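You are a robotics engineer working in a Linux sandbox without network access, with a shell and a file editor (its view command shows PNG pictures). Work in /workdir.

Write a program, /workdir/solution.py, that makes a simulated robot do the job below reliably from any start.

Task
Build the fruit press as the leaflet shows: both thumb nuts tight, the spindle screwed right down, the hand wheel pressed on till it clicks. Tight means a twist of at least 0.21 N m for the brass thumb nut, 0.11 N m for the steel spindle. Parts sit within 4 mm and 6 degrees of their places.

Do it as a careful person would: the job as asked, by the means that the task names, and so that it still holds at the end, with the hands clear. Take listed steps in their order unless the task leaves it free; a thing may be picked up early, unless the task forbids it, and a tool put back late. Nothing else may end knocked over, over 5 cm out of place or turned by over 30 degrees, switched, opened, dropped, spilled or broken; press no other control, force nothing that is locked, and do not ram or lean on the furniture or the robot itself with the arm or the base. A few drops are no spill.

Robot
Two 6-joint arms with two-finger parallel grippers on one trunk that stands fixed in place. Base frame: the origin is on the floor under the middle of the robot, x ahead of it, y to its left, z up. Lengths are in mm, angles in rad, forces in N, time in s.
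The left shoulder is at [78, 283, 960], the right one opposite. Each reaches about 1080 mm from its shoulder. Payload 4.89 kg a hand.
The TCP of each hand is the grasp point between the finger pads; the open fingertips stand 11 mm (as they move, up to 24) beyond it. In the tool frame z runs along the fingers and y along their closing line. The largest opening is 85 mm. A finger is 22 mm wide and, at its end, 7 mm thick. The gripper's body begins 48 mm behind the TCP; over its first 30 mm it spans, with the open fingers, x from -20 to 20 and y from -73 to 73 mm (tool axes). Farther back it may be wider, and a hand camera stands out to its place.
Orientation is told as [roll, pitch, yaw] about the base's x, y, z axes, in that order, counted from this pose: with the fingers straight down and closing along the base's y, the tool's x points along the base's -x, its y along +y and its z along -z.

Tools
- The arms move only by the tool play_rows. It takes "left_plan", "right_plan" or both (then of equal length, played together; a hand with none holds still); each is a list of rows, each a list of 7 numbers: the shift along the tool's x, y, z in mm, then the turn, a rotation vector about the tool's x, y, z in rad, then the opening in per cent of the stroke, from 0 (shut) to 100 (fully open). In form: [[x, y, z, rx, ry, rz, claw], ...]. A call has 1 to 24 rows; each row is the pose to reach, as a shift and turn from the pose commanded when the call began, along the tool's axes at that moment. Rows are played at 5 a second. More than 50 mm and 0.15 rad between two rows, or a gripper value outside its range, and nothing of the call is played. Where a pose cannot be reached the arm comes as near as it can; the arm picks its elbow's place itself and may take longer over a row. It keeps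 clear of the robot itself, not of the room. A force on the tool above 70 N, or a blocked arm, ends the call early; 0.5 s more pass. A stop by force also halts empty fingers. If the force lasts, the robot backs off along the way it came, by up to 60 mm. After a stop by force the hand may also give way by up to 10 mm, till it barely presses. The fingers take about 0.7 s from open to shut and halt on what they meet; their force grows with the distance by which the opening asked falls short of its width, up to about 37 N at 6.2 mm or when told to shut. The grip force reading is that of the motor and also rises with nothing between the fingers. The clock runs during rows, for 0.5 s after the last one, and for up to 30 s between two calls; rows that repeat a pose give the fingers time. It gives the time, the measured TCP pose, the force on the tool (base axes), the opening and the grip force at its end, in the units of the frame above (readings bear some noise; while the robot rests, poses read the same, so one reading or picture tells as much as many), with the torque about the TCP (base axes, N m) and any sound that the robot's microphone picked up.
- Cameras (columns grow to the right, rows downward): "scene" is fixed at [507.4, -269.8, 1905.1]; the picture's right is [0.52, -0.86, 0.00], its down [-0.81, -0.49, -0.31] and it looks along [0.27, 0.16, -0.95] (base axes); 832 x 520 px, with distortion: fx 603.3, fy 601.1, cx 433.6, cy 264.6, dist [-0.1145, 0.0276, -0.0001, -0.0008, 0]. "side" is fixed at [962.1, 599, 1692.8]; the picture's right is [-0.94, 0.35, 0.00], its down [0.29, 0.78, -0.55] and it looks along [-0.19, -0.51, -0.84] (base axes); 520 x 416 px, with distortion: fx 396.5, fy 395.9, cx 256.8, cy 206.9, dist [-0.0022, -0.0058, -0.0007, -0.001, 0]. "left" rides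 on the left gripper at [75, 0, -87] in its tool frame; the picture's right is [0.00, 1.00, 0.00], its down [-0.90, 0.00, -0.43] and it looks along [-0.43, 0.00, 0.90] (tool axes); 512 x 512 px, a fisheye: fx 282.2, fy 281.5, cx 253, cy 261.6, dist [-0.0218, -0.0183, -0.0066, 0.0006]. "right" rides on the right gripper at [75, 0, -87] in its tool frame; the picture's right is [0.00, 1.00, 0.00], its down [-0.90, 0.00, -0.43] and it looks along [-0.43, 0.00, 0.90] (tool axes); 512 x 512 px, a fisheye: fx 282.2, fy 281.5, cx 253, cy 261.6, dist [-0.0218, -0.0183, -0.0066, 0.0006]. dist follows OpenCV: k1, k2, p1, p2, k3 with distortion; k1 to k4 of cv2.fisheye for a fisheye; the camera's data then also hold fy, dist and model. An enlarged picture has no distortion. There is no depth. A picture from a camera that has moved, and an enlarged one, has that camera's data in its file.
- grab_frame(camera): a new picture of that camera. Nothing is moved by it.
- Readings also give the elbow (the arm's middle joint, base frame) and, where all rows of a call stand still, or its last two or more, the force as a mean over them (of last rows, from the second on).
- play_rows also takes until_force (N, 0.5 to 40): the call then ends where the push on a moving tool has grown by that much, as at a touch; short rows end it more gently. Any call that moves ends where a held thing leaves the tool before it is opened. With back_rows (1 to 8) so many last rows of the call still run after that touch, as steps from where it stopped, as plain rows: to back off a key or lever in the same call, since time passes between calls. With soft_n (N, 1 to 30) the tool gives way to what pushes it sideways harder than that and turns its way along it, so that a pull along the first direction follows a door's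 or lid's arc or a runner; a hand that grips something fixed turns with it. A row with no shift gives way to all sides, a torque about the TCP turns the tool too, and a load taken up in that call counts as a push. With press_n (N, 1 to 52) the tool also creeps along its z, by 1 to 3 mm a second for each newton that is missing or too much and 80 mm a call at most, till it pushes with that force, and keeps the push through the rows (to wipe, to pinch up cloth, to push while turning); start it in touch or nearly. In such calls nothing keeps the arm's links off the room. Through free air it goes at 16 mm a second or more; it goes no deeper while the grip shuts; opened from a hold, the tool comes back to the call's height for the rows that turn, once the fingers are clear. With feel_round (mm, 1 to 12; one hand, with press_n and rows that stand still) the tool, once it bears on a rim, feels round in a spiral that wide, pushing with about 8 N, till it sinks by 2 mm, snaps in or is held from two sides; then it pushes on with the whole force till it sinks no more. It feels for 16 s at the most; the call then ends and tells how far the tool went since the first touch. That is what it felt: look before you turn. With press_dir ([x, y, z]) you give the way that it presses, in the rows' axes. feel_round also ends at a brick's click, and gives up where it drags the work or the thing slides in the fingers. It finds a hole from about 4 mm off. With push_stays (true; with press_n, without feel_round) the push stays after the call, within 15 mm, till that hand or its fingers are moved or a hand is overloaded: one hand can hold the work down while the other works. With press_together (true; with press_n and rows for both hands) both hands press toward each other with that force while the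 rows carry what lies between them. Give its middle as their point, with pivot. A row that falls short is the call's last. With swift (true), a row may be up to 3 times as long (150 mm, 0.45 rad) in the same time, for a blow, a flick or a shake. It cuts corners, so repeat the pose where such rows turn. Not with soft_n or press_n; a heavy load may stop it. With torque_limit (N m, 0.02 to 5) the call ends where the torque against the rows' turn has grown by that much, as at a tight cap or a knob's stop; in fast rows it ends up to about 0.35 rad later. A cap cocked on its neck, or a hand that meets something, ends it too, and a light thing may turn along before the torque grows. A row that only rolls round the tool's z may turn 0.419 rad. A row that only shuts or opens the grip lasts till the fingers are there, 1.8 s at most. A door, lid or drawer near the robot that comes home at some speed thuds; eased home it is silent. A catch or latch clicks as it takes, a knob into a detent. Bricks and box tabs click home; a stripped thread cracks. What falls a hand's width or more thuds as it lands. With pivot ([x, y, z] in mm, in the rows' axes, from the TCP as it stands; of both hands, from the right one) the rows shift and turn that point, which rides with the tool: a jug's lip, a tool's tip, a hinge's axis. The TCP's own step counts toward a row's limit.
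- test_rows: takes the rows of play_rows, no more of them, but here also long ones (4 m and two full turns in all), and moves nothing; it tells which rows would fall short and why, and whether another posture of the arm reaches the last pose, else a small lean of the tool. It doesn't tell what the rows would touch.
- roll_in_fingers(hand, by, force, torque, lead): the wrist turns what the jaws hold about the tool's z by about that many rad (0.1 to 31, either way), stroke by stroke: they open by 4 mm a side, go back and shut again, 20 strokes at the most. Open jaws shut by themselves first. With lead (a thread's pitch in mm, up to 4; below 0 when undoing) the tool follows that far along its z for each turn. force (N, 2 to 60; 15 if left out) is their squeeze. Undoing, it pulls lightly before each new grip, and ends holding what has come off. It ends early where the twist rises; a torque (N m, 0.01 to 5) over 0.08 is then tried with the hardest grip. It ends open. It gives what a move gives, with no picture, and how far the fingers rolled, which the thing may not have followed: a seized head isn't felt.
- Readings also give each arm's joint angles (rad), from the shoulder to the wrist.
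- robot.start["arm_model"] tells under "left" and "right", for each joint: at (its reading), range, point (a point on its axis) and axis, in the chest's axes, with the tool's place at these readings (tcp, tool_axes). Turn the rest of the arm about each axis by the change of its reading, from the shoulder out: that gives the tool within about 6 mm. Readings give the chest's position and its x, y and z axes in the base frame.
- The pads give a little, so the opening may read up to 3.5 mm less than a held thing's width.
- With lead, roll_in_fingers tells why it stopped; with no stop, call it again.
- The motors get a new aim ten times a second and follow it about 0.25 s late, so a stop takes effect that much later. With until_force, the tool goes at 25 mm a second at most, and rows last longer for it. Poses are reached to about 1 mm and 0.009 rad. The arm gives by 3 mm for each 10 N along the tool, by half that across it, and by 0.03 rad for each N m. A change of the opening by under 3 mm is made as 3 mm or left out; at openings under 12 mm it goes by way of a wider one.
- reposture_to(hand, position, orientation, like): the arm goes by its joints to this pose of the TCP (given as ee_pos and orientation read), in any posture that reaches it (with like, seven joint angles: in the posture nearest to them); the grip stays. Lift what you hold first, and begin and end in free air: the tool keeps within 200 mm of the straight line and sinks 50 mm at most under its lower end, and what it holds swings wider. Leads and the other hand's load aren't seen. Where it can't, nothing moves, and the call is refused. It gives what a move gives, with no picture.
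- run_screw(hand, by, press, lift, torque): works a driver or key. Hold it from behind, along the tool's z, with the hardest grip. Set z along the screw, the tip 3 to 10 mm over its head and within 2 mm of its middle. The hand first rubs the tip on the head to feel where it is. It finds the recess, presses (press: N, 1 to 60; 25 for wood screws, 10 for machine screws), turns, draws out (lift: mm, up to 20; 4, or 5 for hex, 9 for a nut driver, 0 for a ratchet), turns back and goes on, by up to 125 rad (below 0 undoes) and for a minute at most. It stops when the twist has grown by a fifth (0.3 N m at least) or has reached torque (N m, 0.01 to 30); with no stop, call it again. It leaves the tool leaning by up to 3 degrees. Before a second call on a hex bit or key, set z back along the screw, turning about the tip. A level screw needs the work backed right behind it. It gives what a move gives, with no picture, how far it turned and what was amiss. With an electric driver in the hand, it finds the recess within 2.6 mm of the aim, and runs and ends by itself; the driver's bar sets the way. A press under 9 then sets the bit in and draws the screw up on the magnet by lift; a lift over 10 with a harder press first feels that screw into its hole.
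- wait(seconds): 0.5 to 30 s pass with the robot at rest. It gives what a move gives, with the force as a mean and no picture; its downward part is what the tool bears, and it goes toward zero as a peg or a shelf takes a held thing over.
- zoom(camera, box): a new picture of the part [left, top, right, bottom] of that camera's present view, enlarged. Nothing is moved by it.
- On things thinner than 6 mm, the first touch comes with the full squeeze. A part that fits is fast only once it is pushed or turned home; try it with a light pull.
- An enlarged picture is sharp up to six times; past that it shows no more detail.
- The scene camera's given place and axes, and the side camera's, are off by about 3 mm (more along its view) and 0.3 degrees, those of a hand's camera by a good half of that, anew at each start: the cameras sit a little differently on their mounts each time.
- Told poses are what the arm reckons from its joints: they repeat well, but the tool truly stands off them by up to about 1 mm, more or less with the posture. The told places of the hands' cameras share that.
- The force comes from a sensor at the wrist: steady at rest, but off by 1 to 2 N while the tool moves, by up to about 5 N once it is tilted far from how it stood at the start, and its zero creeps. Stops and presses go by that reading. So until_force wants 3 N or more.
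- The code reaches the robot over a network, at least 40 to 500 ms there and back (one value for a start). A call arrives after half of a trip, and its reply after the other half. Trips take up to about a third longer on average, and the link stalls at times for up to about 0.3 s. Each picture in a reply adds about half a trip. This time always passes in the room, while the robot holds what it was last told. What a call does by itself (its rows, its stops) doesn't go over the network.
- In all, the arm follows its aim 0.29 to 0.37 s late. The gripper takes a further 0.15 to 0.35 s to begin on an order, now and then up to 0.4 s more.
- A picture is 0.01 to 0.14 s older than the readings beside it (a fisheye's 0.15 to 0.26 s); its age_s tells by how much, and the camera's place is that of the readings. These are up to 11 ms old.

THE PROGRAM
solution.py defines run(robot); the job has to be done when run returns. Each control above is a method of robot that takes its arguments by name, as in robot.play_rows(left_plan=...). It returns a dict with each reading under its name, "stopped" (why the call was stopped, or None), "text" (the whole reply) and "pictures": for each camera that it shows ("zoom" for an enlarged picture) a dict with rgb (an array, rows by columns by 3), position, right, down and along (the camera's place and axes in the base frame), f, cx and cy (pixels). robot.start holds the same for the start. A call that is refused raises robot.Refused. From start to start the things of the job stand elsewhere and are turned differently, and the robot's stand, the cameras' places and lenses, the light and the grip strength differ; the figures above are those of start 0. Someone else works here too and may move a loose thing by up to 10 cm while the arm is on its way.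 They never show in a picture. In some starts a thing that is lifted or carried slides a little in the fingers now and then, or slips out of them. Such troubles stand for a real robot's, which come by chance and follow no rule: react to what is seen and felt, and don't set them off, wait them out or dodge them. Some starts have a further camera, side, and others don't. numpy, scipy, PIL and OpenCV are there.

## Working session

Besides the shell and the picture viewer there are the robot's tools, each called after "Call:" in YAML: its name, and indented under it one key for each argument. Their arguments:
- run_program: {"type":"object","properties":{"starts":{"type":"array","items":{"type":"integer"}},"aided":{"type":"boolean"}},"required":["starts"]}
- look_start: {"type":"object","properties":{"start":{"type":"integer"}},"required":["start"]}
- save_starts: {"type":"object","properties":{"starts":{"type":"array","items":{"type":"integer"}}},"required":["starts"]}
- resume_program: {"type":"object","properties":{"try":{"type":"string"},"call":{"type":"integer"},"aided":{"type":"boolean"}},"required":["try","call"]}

Start 0 reads:
clock: 0.0
left_ee_pos: [601.5, 356.3, 1096.7]
left_orientation: [0.0, 0.0, 0.0]
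left_wrist_force: [0.0, 0.0, 0.0]
left_ft_torque: [0.0, 0.0, 0.0]
left_finger_gap: 85.3
left_grasp_force: 0.0
left_joint angles: [-0.133, 0.091, 0.0, 1.593, 1.684, 1.571, -0.131]
left_elbow: [100.1, 417.9, 1383.1]
right_ee_pos: [544.8, -130.0, 1055.8]
right_orientation: [0.002, 0.0, 0.0]
right_wrist_force: [0.0, 0.0, 0.0]
right_ft_torque: [0.0, 0.0, 0.0]
right_finger_gap: 85.3
right_grasp_force: 0.1
right_joint angles: [0.3, 0.154, 0.0, 1.627, 1.782, 1.571, 0.3]
right_elbow: [120.1, -394.0, 1379.9]
chest position: [-0.0, 0.1, 960.0]
chest axes: [[1.0, -0.0004, 0.0], [0.0004, 1.0, 0.0], [0.0, 0.0, 1.0]]
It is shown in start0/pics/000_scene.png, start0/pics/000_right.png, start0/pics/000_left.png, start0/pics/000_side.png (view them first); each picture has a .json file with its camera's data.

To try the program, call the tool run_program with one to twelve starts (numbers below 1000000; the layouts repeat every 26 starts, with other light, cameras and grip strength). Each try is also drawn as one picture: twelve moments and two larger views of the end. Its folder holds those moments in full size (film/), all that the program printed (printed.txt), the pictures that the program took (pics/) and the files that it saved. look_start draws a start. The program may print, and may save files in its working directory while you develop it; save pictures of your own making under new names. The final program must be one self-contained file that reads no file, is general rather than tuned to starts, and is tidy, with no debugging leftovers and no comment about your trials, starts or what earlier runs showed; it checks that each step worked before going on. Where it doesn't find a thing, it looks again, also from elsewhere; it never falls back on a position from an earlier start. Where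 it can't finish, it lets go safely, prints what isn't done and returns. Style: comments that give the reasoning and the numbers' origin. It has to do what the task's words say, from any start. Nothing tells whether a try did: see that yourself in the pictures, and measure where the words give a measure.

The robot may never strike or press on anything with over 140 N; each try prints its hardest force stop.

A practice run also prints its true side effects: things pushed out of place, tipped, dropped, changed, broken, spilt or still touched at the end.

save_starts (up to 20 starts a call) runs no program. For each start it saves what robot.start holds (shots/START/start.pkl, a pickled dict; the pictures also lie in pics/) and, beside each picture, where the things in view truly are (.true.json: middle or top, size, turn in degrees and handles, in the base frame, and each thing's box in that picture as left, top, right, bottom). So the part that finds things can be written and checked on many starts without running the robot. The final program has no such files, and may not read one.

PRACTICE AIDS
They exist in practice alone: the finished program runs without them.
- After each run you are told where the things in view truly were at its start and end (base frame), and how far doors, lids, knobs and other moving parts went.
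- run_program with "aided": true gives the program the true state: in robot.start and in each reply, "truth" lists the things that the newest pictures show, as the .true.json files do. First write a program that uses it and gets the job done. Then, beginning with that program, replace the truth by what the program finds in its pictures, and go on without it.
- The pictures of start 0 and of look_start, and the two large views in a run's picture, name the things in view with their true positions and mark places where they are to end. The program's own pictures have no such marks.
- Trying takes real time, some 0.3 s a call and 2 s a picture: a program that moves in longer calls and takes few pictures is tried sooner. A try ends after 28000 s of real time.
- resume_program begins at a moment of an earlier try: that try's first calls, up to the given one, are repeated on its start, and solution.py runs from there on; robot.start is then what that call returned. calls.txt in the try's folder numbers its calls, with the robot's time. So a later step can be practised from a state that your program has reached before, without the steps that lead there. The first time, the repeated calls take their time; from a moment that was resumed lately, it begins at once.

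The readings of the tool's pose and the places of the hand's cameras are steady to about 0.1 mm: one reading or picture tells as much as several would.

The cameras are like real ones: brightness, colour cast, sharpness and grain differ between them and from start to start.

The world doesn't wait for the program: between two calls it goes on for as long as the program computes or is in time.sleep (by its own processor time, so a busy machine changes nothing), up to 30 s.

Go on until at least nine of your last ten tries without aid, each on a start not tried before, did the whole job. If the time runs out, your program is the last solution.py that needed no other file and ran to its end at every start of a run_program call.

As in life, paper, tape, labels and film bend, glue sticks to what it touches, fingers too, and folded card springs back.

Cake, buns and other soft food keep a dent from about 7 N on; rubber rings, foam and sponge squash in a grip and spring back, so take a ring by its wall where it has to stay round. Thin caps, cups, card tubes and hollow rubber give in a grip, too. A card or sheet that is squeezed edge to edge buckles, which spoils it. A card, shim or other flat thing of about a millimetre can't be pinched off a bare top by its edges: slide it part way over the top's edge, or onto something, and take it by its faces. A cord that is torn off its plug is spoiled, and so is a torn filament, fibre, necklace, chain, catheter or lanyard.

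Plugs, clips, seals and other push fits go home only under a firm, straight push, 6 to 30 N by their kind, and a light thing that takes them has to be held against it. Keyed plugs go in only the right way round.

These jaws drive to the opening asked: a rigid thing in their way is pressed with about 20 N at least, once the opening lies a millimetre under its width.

```bash
cd /workdir; ls -laR . | head -50; cat start0/pics/*.json | head -200; nproc; free -g; python3 -c "import cv2, scipy, numpy; print(cv2.__version__, scipy.__version__, numpy.__version__)"; pip list 2>/dev/null
```

```text
.:
total 16
drwxr-xr-x  4 agent agent 4096 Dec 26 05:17 .
drwxr-xr-x 22 root  root  4096 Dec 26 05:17 ..
drwxr-xr-x  2 agent agent 4096 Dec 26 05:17 pics
drwxr-xr-x  3 agent agent 4096 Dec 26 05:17 start0

./pics:
total 8
drwxr-xr-x 2 agent agent 4096 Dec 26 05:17 .
drwxr-xr-x 4 agent agent 4096 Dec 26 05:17 ..

./start0:
total 12
drwxr-xr-x 3 agent agent 4096 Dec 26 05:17 .
drwxr-xr-x 4 agent agent 4096 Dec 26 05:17 ..
drwxr-xr-x 2 agent agent 4096 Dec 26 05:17 pics

./start0/pics:
total 1764
drwxr-xr-x 2 agent agent   4096 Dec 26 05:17 .
drwxr-xr-x 3 agent agent   4096 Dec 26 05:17 ..
-rw-r--r-- 1 agent agent    268 Jan  1  1970 000_left.json
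-rw-r--r-- 1 agent agent 429502 Jan  1  1970 000_left.png
-rw-r--r-- 1 agent agent    270 Jan  1  1970 000_right.json
-rw-r--r-- 1 agent agent 348650 Jan  1  1970 000_right.png
-rw-r--r-- 1 agent agent    275 Jan  1  1970 000_scene.json
-rw-r--r-- 1 agent agent 678617 Jan  1  1970 000_scene.png
-rw-r--r-- 1 agent agent    274 Jan  1  1970 000_side.json
-rw-r--r-- 1 agent agent 318111 Jan  1  1970 000_side.png
{"position": [526.8, 356.5, 1184.3], "right": [-0.0006, 1.0, -0.0012], "down": [0.9029, 0.001, 0.43], "along": [0.43, -0.0009, -0.9029], "f": 282.2, "cx": 253.0, "cy": 261.6, "fy": 281.5, "dist": [-0.0218, -0.0183, -0.0066, 0.0006], "model": "fisheye", "age_s": 0.237}{"position": [470.0, -130.3, 1142.6], "right": [-0.0002, 1.0, 0.0003], "down": [0.9026, -0.0, 0.4307], "along": [0.4307, 0.0004, -0.9026], "f": 282.2, "cx": 253.0, "cy": 261.6, "fy": 281.5, "dist": [-0.0218, -0.0183, -0.0066, 0.0006], "model": "fisheye", "age_s": 0.206}{"position": [507.4, -269.8, 1905.1], "right": [0.5154, -0.8569, 0.0], "down": [-0.8141, -0.4896, -0.3124], "along": [0.2677, 0.161, -0.9499], "f": 603.3, "cx": 433.6, "cy": 264.6, "fy": 601.1, "dist": [-0.1145, 0.0276, -0.0001, -0.0008, 0], "model": "radial", "age_s": 0.02}{"position": [962.1, 599.0, 1692.8], "right": [-0.9362, 0.3516, 0.0], "down": [0.2946, 0.7844, -0.5459], "along": [-0.1919, -0.511, -0.8379], "f": 396.5, "cx": 256.8, "cy": 206.9, "fy": 395.9, "dist": [-0.0022, -0.0058, -0.0007, -0.001, 0], "model": "radial", "age_s": 0.04}2
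               total        used        free      shared  buff/cache   available
Mem:               3           0           3           0           0           3
Swap:              0           0           0
4.12.0 1.16.1 2.3.5
```

View /workdir/start0/pics/000_scene.png

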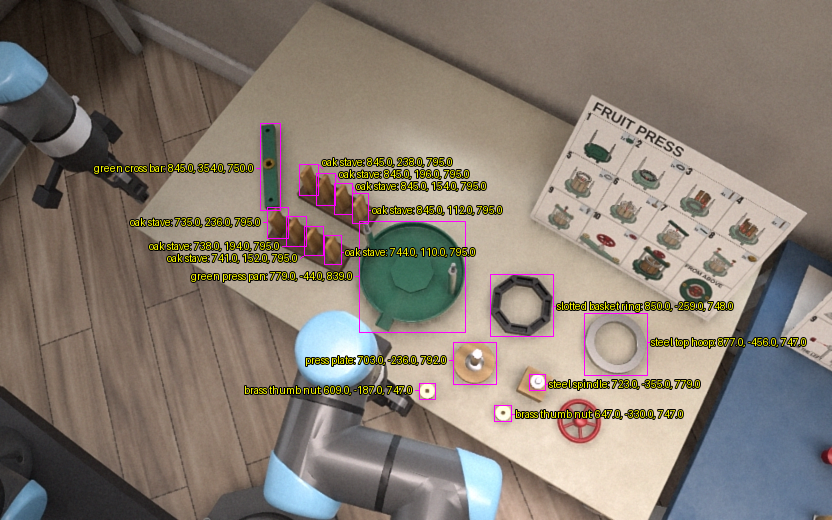

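View /workdir/start0/pics/000_right.png

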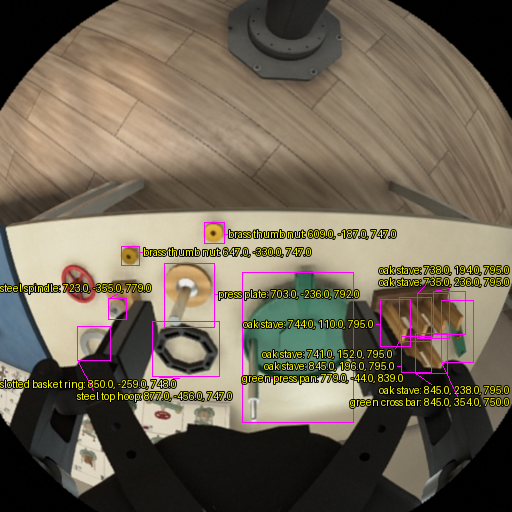

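View /workdir/start0/pics/000_left.png

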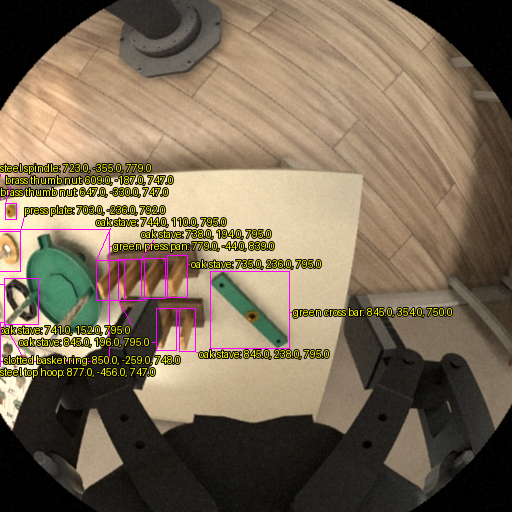

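View /workdir/start0/pics/000_side.png

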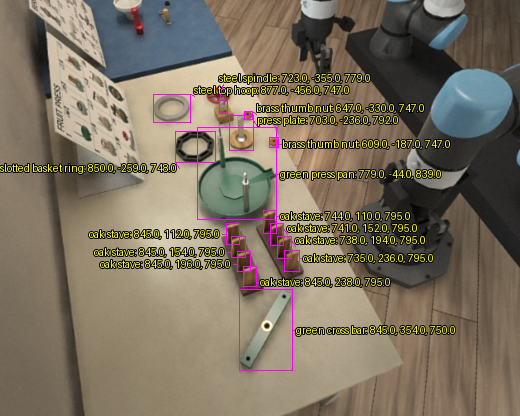

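Call:
save_starts:
  starts: [0,1,2,3,4,5,6,7,8,9,10,11,12,13,14,15,16,17,18,19]

```text
shots/0: start.pkl, pics/000_scene.true.json, pics/000_right.true.json, pics/000_left.true.json, pics/000_side.true.json
shots/1: start.pkl, pics/000_scene.true.json, pics/000_right.true.json, pics/000_left.true.json, pics/000_side.true.json
shots/2: start.pkl, pics/000_scene.true.json, pics/000_right.true.json, pics/000_left.true.json, pics/000_side.true.json
shots/3: start.pkl, pics/000_scene.true.json, pics/000_right.true.json, pics/000_left.true.json, pics/000_side.true.json
shots/4: start.pkl, pics/000_scene.true.json, pics/000_right.true.json, pics/000_left.true.json, pics/000_side.true.json
shots/5: start.pkl, pics/000_scene.true.json, pics/000_right.true.json, pics/000_left.true.json, pics/000_side.true.json
shots/6: start.pkl, pics/000_scene.true.json, pics/000_right.true.json, pics/000_left.true.json, pics/000_side.true.json
shots/7: start.pkl, pics/000_scene.true.json, pics/000_right.true.json, pics/000_left.true.json, pics/000_side.true.json
shots/8: start.pkl, pics/000_scene.true.json, pics/000_right.true.json, pics/000_left.true.json, pics/000_side.true.json
shots/9: start.pkl, pics/000_scene.true.json, pics/000_right.true.json, pics/000_left.true.json, pics/000_side.true.json
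shots/10: start.pkl, pics/000_scene.true.json, pics/000_right.true.json, pics/000_left.true.json, pics/000_side.true.json
shots/11: start.pkl, pics/000_scene.true.json, pics/000_right.true.json, pics/000_left.true.json, pics/000_side.true.json
shots/12: start.pkl, pics/000_scene.true.json, pics/000_right.true.json, pics/000_left.true.json, pics/000_side.true.json
shots/13: start.pkl, pics/000_scene.true.json, pics/000_right.true.json, pics/000_left.true.json, pics/000_side.true.json
shots/14: start.pkl, pics/000_scene.true.json, pics/000_right.true.json, pics/000_left.true.json, pics/000_side.true.json
shots/15: start.pkl, pics/000_scene.true.json, pics/000_right.true.json, pics/000_left.true.json, pics/000_side.true.json
shots/16: start.pkl, pics/000_scene.true.json, pics/000_right.true.json, pics/000_left.true.json, pics/000_side.true.json
shots/17: start.pkl, pics/000_scene.true.json, pics/000_right.true.json, pics/000_left.true.json, pics/000_side.true.json
shots/18: start.pkl, pics/000_scene.true.json, pics/000_right.true.json, pics/000_left.true.json, pics/000_side.true.json
shots/19: start.pkl, pics/000_scene.true.json, pics/000_right.true.json, pics/000_left.true.json, pics/000_side.true.json
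```

```bash
cd /workdir; cat > solution.py <<'E'
import numpy as np, pickle
def run(robot):
    print(robot.start.keys())
    print(robot.start['text'])
    print(robot.start['arm_model'])
    for box in ([520,85,815,330],[540,100,680,200],[640,140,800,270],[530,170,680,270],[610,200,760,320],[340,200,480,340],[440,260,660,450],[250,110,380,280]):
        r=robot.zoom(camera='scene',box=box)
        print(r['text'])
        print({k:v for k,v in r['pictures']['zoom'].items() if k!='rgb'}, r['pictures']['zoom']['rgb'].shape)
E
```

```text
(no output)
```

Call:
run_program:
  starts: [0]
  aided: true

```text
start 0: the program ran to its end; ended at 3 s after 8 calls; force stops 0; side effects: none; picture: runs/002_start0/film.png
truly, at the start (base frame, mm): green press pan middle [779.0, -44.0, 839.0], turned -86.0 degrees; slotted basket ring middle [850.0, -259.0, 748.0], turned -68.0 degrees; oak stave middle [735.0, 236.0, 795.0], turned 4.0 degrees; oak stave middle [738.0, 194.0, 795.0], turned 4.0 degrees; oak stave middle [741.0, 152.0, 795.0], turned 4.0 degrees; oak stave middle [744.0, 110.0, 795.0], turned 4.0 degrees; oak stave middle [845.0, 238.0, 795.0], turned 0.0 degrees; oak stave middle [845.0, 196.0, 795.0], turned 0.0 degrees; oak stave middle [845.0, 154.0, 795.0], turned 0.0 degrees; oak stave middle [845.0, 112.0, 795.0], turned 0.0 degrees; steel top hoop middle [877.0, -456.0, 747.0], turned -59.0 degrees; press plate middle [703.0, -236.0, 792.0], turned -84.0 degrees; green cross bar middle [845.0, 354.0, 750.0], turned 39.0 degrees; brass thumb nut middle [647.0, -330.0, 747.0], turned -144.0 degrees; brass thumb nut middle [609.0, -187.0, 747.0], turned -73.0 degrees; steel spindle middle [723.0, -355.0, 779.0], turned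 -86.0 degrees
truly, at the end (base frame, mm): green press pan middle [779.0, -44.0, 839.0], turned -86.0 degrees; slotted basket ring middle [850.0, -259.0, 748.0], turned -68.0 degrees; oak stave middle [735.0, 236.0, 795.0], turned 4.0 degrees; oak stave middle [738.0, 194.0, 795.0], turned 4.0 degrees; oak stave middle [741.0, 152.0, 795.0], turned 4.0 degrees; oak stave middle [744.0, 110.0, 795.0], turned 4.0 degrees; oak stave middle [845.0, 238.0, 795.0], turned 0.0 degrees; oak stave middle [845.0, 196.0, 795.0], turned 0.0 degrees; oak stave middle [845.0, 154.0, 795.0], turned 0.0 degrees; oak stave middle [845.0, 112.0, 795.0], turned 0.0 degrees; steel top hoop middle [877.0, -456.0, 747.0], turned -59.0 degrees; press plate middle [703.0, -236.0, 792.0], turned -84.0 degrees; green cross bar middle [845.0, 354.0, 750.0], turned 39.0 degrees; brass thumb nut middle [647.0, -330.0, 747.0], turned -144.0 degrees; brass thumb nut middle [609.0, -187.0, 747.0], turned -73.0 degrees; steel spindle middle [723.0, -355.0, 779.0], turned -86.0 degrees
e, False, False], 'tcp': [544.7, -129.7, 95.8], 'tool_axes': [[-1.0, -0.0002, -0.0005], [-0.0002, 1.0, 0.0009], [0.0005, 0.0009, -1.0]]}}
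2.00 times; it has an f, cx and cy of its own
{'position': array([ 507.4, -269.8, 1905.1]), 'right': array([ 0.5154, -0.8569,  0.    ]), 'down': array([-0.8141, -0.4896, -0.3124]), 'along': array([ 0.2677,  0.161 , -0.9499]), 'f': 1204.4, 'cx': -74.1, 'cy': 380.8, 'age_s': 0.023} (518, 832, 3)
4.95 times; it has an f, cx and cy of its own
{'position': array([ 507.4, -269.8, 1905.1]), 'right': array([ 0.5154, -0.8569,  0.    ]), 'down': array([-0.8141, -0.4896, -0.3124]), 'along': array([ 0.2677,  0.161 , -0.9499]), 'f': 2983.4, 'cx': -475.8, 'cy': 840.7, 'age_s': 0.034} (518, 832, 3)
3.78 times; it has an f, cx and cy of its own
{'position': array([ 507.4, -269.8, 1905.1]), 'right': array([ 0.5154, -0.8569,  0.    ]), 'down': array([-0.8141, -0.4896, -0.3124]), 'along': array([ 0.2677,  0.161 , -0.9499]), 'f': 2283.3, 'cx': -708.6, 'cy': 496.8, 'age_s': 0.042} (518, 832, 3)
5.05 times; it has an f, cx and cy of its own
{'position': array([ 507.4, -269.8, 1905.1]), 'right': array([ 0.5154, -0.8569,  0.    ]), 'down': array([-0.8141, -0.4896, -0.3124]), 'along': array([ 0.2677,  0.161 , -0.9499]), 'f': 3046.4, 'cx': -465.0, 'cy': 490.5, 'age_s': 0.039} (518, 832, 3)
4.15 times; it has an f, cx and cy of its own
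{'position': array([ 507.4, -269.8, 1905.1]), 'right': array([ 0.5154, -0.8569,  0.    ]), 'down': array([-0.8141, -0.4896, -0.3124]), 'along': array([ 0.2677,  0.161 , -0.9499]), 'f': 2506.3, 'cx': -657.7, 'cy': 279.0, 'age_s': 0.017} (518, 832, 3)
3.67 times; it has an f, cx and cy of its own
{'position': array([ 507.4, -269.8, 1905.1]), 'right': array([ 0.5154, -0.8569,  0.    ]), 'down': array([-0.8141, -0.4896, -0.3124]), 'along': array([ 0.2677,  0.161 , -0.9499]), 'f': 2216.1, 'cx': 503.1, 'cy': 239.0, 'age_s': 0.038} (518, 832, 3)
2.64 times; it has an f, cx and cy of its own
{'position': array([ 507.4, -269.8, 1905.1]), 'right': array([ 0.5154, -0.8569,  0.    ]), 'down': array([-0.8141, -0.4896, -0.3124]), 'along': array([ 0.2677,  0.161 , -0.9499]), 'f': 1594.7, 'cx': 99.5, 'cy': 12.3, 'age_s': 0.036} (518, 832, 3)
2.99 times; it has an f, cx and cy of its own
{'position': array([ 507.4, -269.8, 1905.1]), 'right': array([ 0.5154, -0.8569,  0.    ]), 'down': array([-0.8141, -0.4896, -0.3124]), 'along': array([ 0.2677,  0.161 , -0.9499]), 'f': 1802.2, 'cx': 775.0, 'cy': 471.7, 'age_s': 0.046} (518, 832, 3)
```

```bash
cd /workdir; ls -R runs | head -50; head -c 5000 runs/002_start0/printed.txt; cat shots/0/pics/000_scene.true.json; cat runs/002_start0/calls.txt
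```

```text
runs:
002_start0

runs/002_start0:
calls.txt
film
film.png
pics
printed.txt
solution.py

runs/002_start0/film:
00_0s.png
01_0s.png
02_0s.png
03_0s.png
04_0s.png
05_0s.png
06_3s.png
07_3s.png
08_3s.png
09_3s.png
10_3s.png
11_3s.png

runs/002_start0/pics:
000_left.json
000_left.png
000_right.json
000_right.png
000_scene.json
000_scene.png
000_side.json
000_side.png
001_zoom.json
001_zoom.png
002_zoom.json
002_zoom.png
003_zoom.json
003_zoom.png
004_zoom.json
004_zoom.png
005_zoom.json
005_zoom.png
006_zoom.json
006_zoom.png
007_zoom.json
007_zoom.png
008_zoom.json
008_zoom.png
dict_keys(['stopped', 'text', 'clock', 'left_ee_pos', 'left_orientation', 'left_wrist_force', 'left_ft_torque', 'left_finger_gap', 'left_grasp_force', 'left_joint angles', 'left_elbow', 'right_ee_pos', 'right_orientation', 'right_wrist_force', 'right_ft_torque', 'right_finger_gap', 'right_grasp_force', 'right_joint angles', 'right_elbow', 'chest position', 'chest axes', 'truth', 'pictures', 'arm_model'])
clock: 0.0
left_ee_pos: [601.5, 356.3, 1096.7]
left_orientation: [0.0, 0.0, 0.0]
left_wrist_force: [0.0, 0.0, 0.0]
left_ft_torque: [0.0, 0.0, 0.0]
left_finger_gap: 85.3
left_grasp_force: 0.0
left_joint angles: [-0.133, 0.091, 0.0, 1.593, 1.684, 1.571, -0.131]
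left_elbow: [100.1, 417.9, 1383.1]
right_ee_pos: [544.8, -130.0, 1055.8]
right_orientation: [0.002, 0.0, 0.0]
right_wrist_force: [0.0, 0.0, 0.0]
right_ft_torque: [0.0, 0.0, 0.0]
right_finger_gap: 85.3
right_grasp_force: 0.1
right_joint angles: [0.3, 0.154, 0.0, 1.627, 1.782, 1.571, 0.3]
right_elbow: [120.1, -394.0, 1379.9]
chest position: [-0.0, 0.1, 960.0]
chest axes: [[1.0, -0.0004, 0.0], [0.0004, 1.0, 0.0], [0.0, 0.0, 1.0]]
{'left': {'at': [-0.13212, 0.09128, 0.0, 1.59314, 1.68424, 1.5701, -0.13142], 'range': [[-2.96706, 2.96706], [-1.65806, 1.95477], [0.0, 0.0], [0.03491, 2.86234], [-1.15192, 4.76475], [-2.96706, 2.96706], [-3.05433, 3.05433]], 'point': [[60.0, 420.0, 0.0], [78.2, 283.2, 0.0], [78.2, 283.2, 0.0], [99.4, 418.2, 423.2], [485.4, 469.5, 378.7], [502.2, 343.6, 378.7], [601.3, 356.7, 278.7]], 'axis': [[0.0, 0.0, -1.0], [-0.1317, 0.9913, 0.0], [0.0, 0.0, 0.0], [-0.1317, 0.9913, 0.0], [0.1317, -0.9913, 0.0], [0.9913, 0.1317, -0.0004], [0.0003, 0.0007, 1.0]], 'slides': [False, False, False, False, False, False, False], 'tcp': [601.2, 356.6, 136.7], 'tool_axes': [[-1.0, -0.0008, 0.0003], [-0.0008, 1.0, -0.0007], [-0.0003, -0.0007, -1.0]]}, 'right': {'at': [0.29985, 0.15429, 0.0, 1.62752, 1.78268, 1.5701, 0.29967], 'range': [[-2.96706, 2.96706], [-1.65806, 1.95477], [0.0, 0.0], [0.03491, 2.86234], [-1.15192, 4.76475], [-2.96706, 2.96706], [-3.05433, 3.05433]], 'point': [[60.0, -420.0, 0.0], [19.3, -288.2, 0.0], [19.3, -288.2, 0.0], [120.4, -394.0, 419.9], [486.6, -280.8, 337.8], [449.1, -159.5, 337.8], [544.7, -129.9, 237.9]], 'axis': [[0.0, 0.0, 1.0], [-0.2953, 0.9554, 0.0], [0.0, 0.0, 0.0], [-0.2953, 0.9554, 0.0], [0.2953, -0.9554, 0.0], [-0.9554, -0.2953, -0.0008], [0.0005, 0.0009, -1.0]], 'slides': [False, False, False, False, False, False, False], 'tcp': [544.7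, -129.7, 95.8], 'tool_axes': [[-1.0, -0.0002, -0.0005], [-0.0002, 1.0, 0.0009], [0.0005, 0.0009, -1.0]]}}
2.00 times; it has an f, cx and cy of its own
{'position': array([ 507.4, -269.8, 1905.1]), 'right': array([ 0.5154, -0.8569,  0.    ]), 'down': array([-0.8141, -0.4896, -0.3124]), 'along': array([ 0.2677,  0.161 , -0.9499]), 'f': 1204.4, 'cx': -74.1, 'cy': 380.8, 'age_s': 0.023} (518, 832, 3)
4.95 times; it has an f, cx and cy of its own
{'position': array([ 507.4, -269.8, 1905.1]), 'right': array([ 0.5154, -0.8569,  0.    ]), 'down': array([-0.8141, -0.4896, -0.3124]), 'along': array([ 0.2677,  0.161 , -0.9499]), 'f': 2983.4, 'cx': -475.8, 'cy': 840.7, 'age_s': 0.034} (518, 832, 3)
3.78 times; it has an f, cx and cy of its own
{'position': array([ 507.4, -269.8, 1905.1]), 'right': array([ 0.5154, -0.8569,  0.    ]), 'down': array([-0.8141, -0.4896, -0.3124]), 'along': array([ 0.2677,  0.161 , -0.9499]), 'f': 2283.3, 'cx': -708.6, 'cy': 496.8, 'age_s': 0.042} (518, 832, 3)
5.05 times; it has an f, cx and cy of its own
{'position': array([ 507.4, -269.8, 1905.1]), 'right': array([ 0.5154, -0.8569,  0.    ]), 'down': array([-0.8141, -0.4896, -0.3124]), 'along': array([ 0.2677,  0.161 , -0.9499]), 'f': 3046.4, 'cx': -465.0, 'cy': 490.5, 'age_s': 0.039} (518, 832, 3)
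4.15 times; it has an f, cx and cy of its own
{'position': array([ 507.4, -269.8, 1905.1]), 'right': array([ 0.5154, -0.8569,  0.    ]), 'down': array([-0.8141, -0.4896, -0.3124]), 'along': array([ 0.2677,  0.161 , -0.9499]), 'f': 2506.3, 'cx': -657.7, 'cy': 279.0, 'age_s': 0.017} (518, 832, 3)
3.67 times; it has an f, cx and cy of its own
{'position': array([ 507.4, -269.8, 1905.1]), 'right': array([ 0.5154, -0.8569,  0.    ]), 'down': array([-0.8141, -0.4896, -0.3124]), 'along': array([ 0.2677,  0.161 , -0.9499]), 'f': 2216.1, 'cx': 503.1, 'cy': 239.0, 'age_s': 0.038} (518, 832, 3)
2.64 times; it has an f, cx and cy of its own
{'position': array([ 507.4, -269.8, 1905.1]), 'right': array([ 0.5154, -0.8569,  0.    ]), 'down': array([-0.8141, -0.4896, -0.3124]), 'along': array([ 0.2677,  0.161 , -0.9499]), 'f': 1594.7, 'cx': 99.5, 'cy': 12.3, 'age_s': 0.036} (518, 832, 3)
2.99 times; it has an f, cx and cy of its own
{'position': array([ 507.4, -269.8, 1905.1]), 'right': array([ 0.5154, -0.8569,  0.    ]), 'down': array([-0.8141, -0.4896, -0.3124]), 'along': array([ 0.2677,  0.161 , -0.9499]), 'f': 1802.2, 'cx': 775.0, 'cy': 471.7, 'age_s': 0.046} (518, 832, 3)
{"time_s": 0.0, "things": [{"name": "green press pan", "centre": [779.0, -44.0, 839.0], "size": [208.0, 230.0, 199.0], "yaw": -86.0, "tilt": 0, "foot_top_z": [740.0, 939.0], "box": [359, 221, 465, 332]}, {"name": "slotted basket ring", "centre": [850.0, -259.0, 748.0], "size": [118.0, 118.0, 16.0], "yaw": -68.0, "tilt": 0, "foot_top_z": [740.0, 756.0], "box": [490, 274, 553, 336]}, {"name": "oak stave", "centre": [735.0, 236.0, 795.0], "size": [30.0, 8.0, 95.0], "yaw": 4.0, "tilt": 0, "foot_top_z": [748.0, 843.0], "box": [267, 207, 288, 238]}, {"name": "oak stave", "centre": [738.0, 194.0, 795.0], "size": [30.0, 8.0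, 95.0], "yaw": 4.0, "tilt": 0, "foot_top_z": [748.0, 843.0], "box": [286, 216, 306, 246]}, {"name": "oak stave", "centre": [741.0, 152.0, 795.0], "size": [30.0, 8.0, 95.0], "yaw": 4.0, "tilt": 0, "foot_top_z": [748.0, 843.0], "box": [304, 226, 323, 255]}, {"name": "oak stave", "centre": [744.0, 110.0, 795.0], "size": [30.0, 8.0, 95.0], "yaw": 4.0, "tilt": 0, "foot_top_z": [748.0, 843.0], "box": [324, 235, 341, 264]}, {"name": "oak stave", "centre": [845.0, 238.0, 795.0], "size": [30.0, 8.0, 95.0], "yaw": 0.0, "tilt": 0, "foot_top_z": [748.0, 843.0], "box": [299, 164, 318, 195]}, {"name": "oak stave", "centre": [845.0, 196.0, 795.0], "size": [30.0, 8.0, 95.0], "yaw": 0.0, "tilt": 0, "foot_top_z": [748.0, 843.0], "box": [316, 173, 335, 205]}, {"name": "oak stave", "centre": [845.0, 154.0, 795.0], "size": [30.0, 8.0, 95.0], "yaw": 0.0, "tilt": 0, "foot_top_z": [748.0, 843.0], "box": [334, 183, 352, 214]}, {"name": "oak stave", "centre": [845.0, 112.0, 795.0], "size": [30.0, 8.0, 95.0], "yaw": 0.0, "tilt": 0, "foot_top_z": [748.0, 843.0], "box": [352, 193, 368, 223]}, {"name": "steel top hoop", "centre": [877.0, -456.0, 747.0], "size": [121.0, 121.0, 14.0], "yaw": -59.0, "tilt": 0, "foot_top_z": [740.0, 754.0], "box": [584, 313, 647, 375]}, {"name": "press plate", "centre": [703.0, -236.0, 792.0], "size": [80.0, 80.0, 104.0], "yaw": -84.0, "tilt": 0, "foot_top_z": [740.0, 844.0], "box": [453, 342, 496, 384]}, {"name": "green cross bar", "centre": [845.0, 354.0, 750.0], "size": [200.0, 28.0, 21.0], "yaw": 39.0, "tilt": 0, "foot_top_z": [740.0, 761.0], "box": [260, 123, 280, 210]}, {"name": "brass thumb nut", "centre": [647.0, -330.0, 747.0], "size": [29.0, 29.0, 14.0], "yaw": -144.0, "tilt": 0, "foot_top_z": [740.0, 754.0], "box": [494, 405, 511, 421]}, {"name": "brass thumb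 nut", "centre": [609.0, -187.0, 747.0], "size": [29.0, 29.0, 14.0], "yaw": -73.0, "tilt": 0, "foot_top_z": [740.0, 754.0], "box": [419, 383, 435, 399]}, {"name": "steel spindle", "centre": [723.0, -355.0, 779.0], "size": [26.0, 26.0, 66.0], "yaw": -86.0, "tilt": 0, "foot_top_z": [746.0, 812.0], "box": [529, 374, 545, 390]}]}1 0.2 s zoom
2 0.6 s zoom
3 1.0 s zoom
4 1.4 s zoom
5 1.9 s zoom
6 2.3 s zoom
7 2.7 s zoom
8 3.1 s zoom
```

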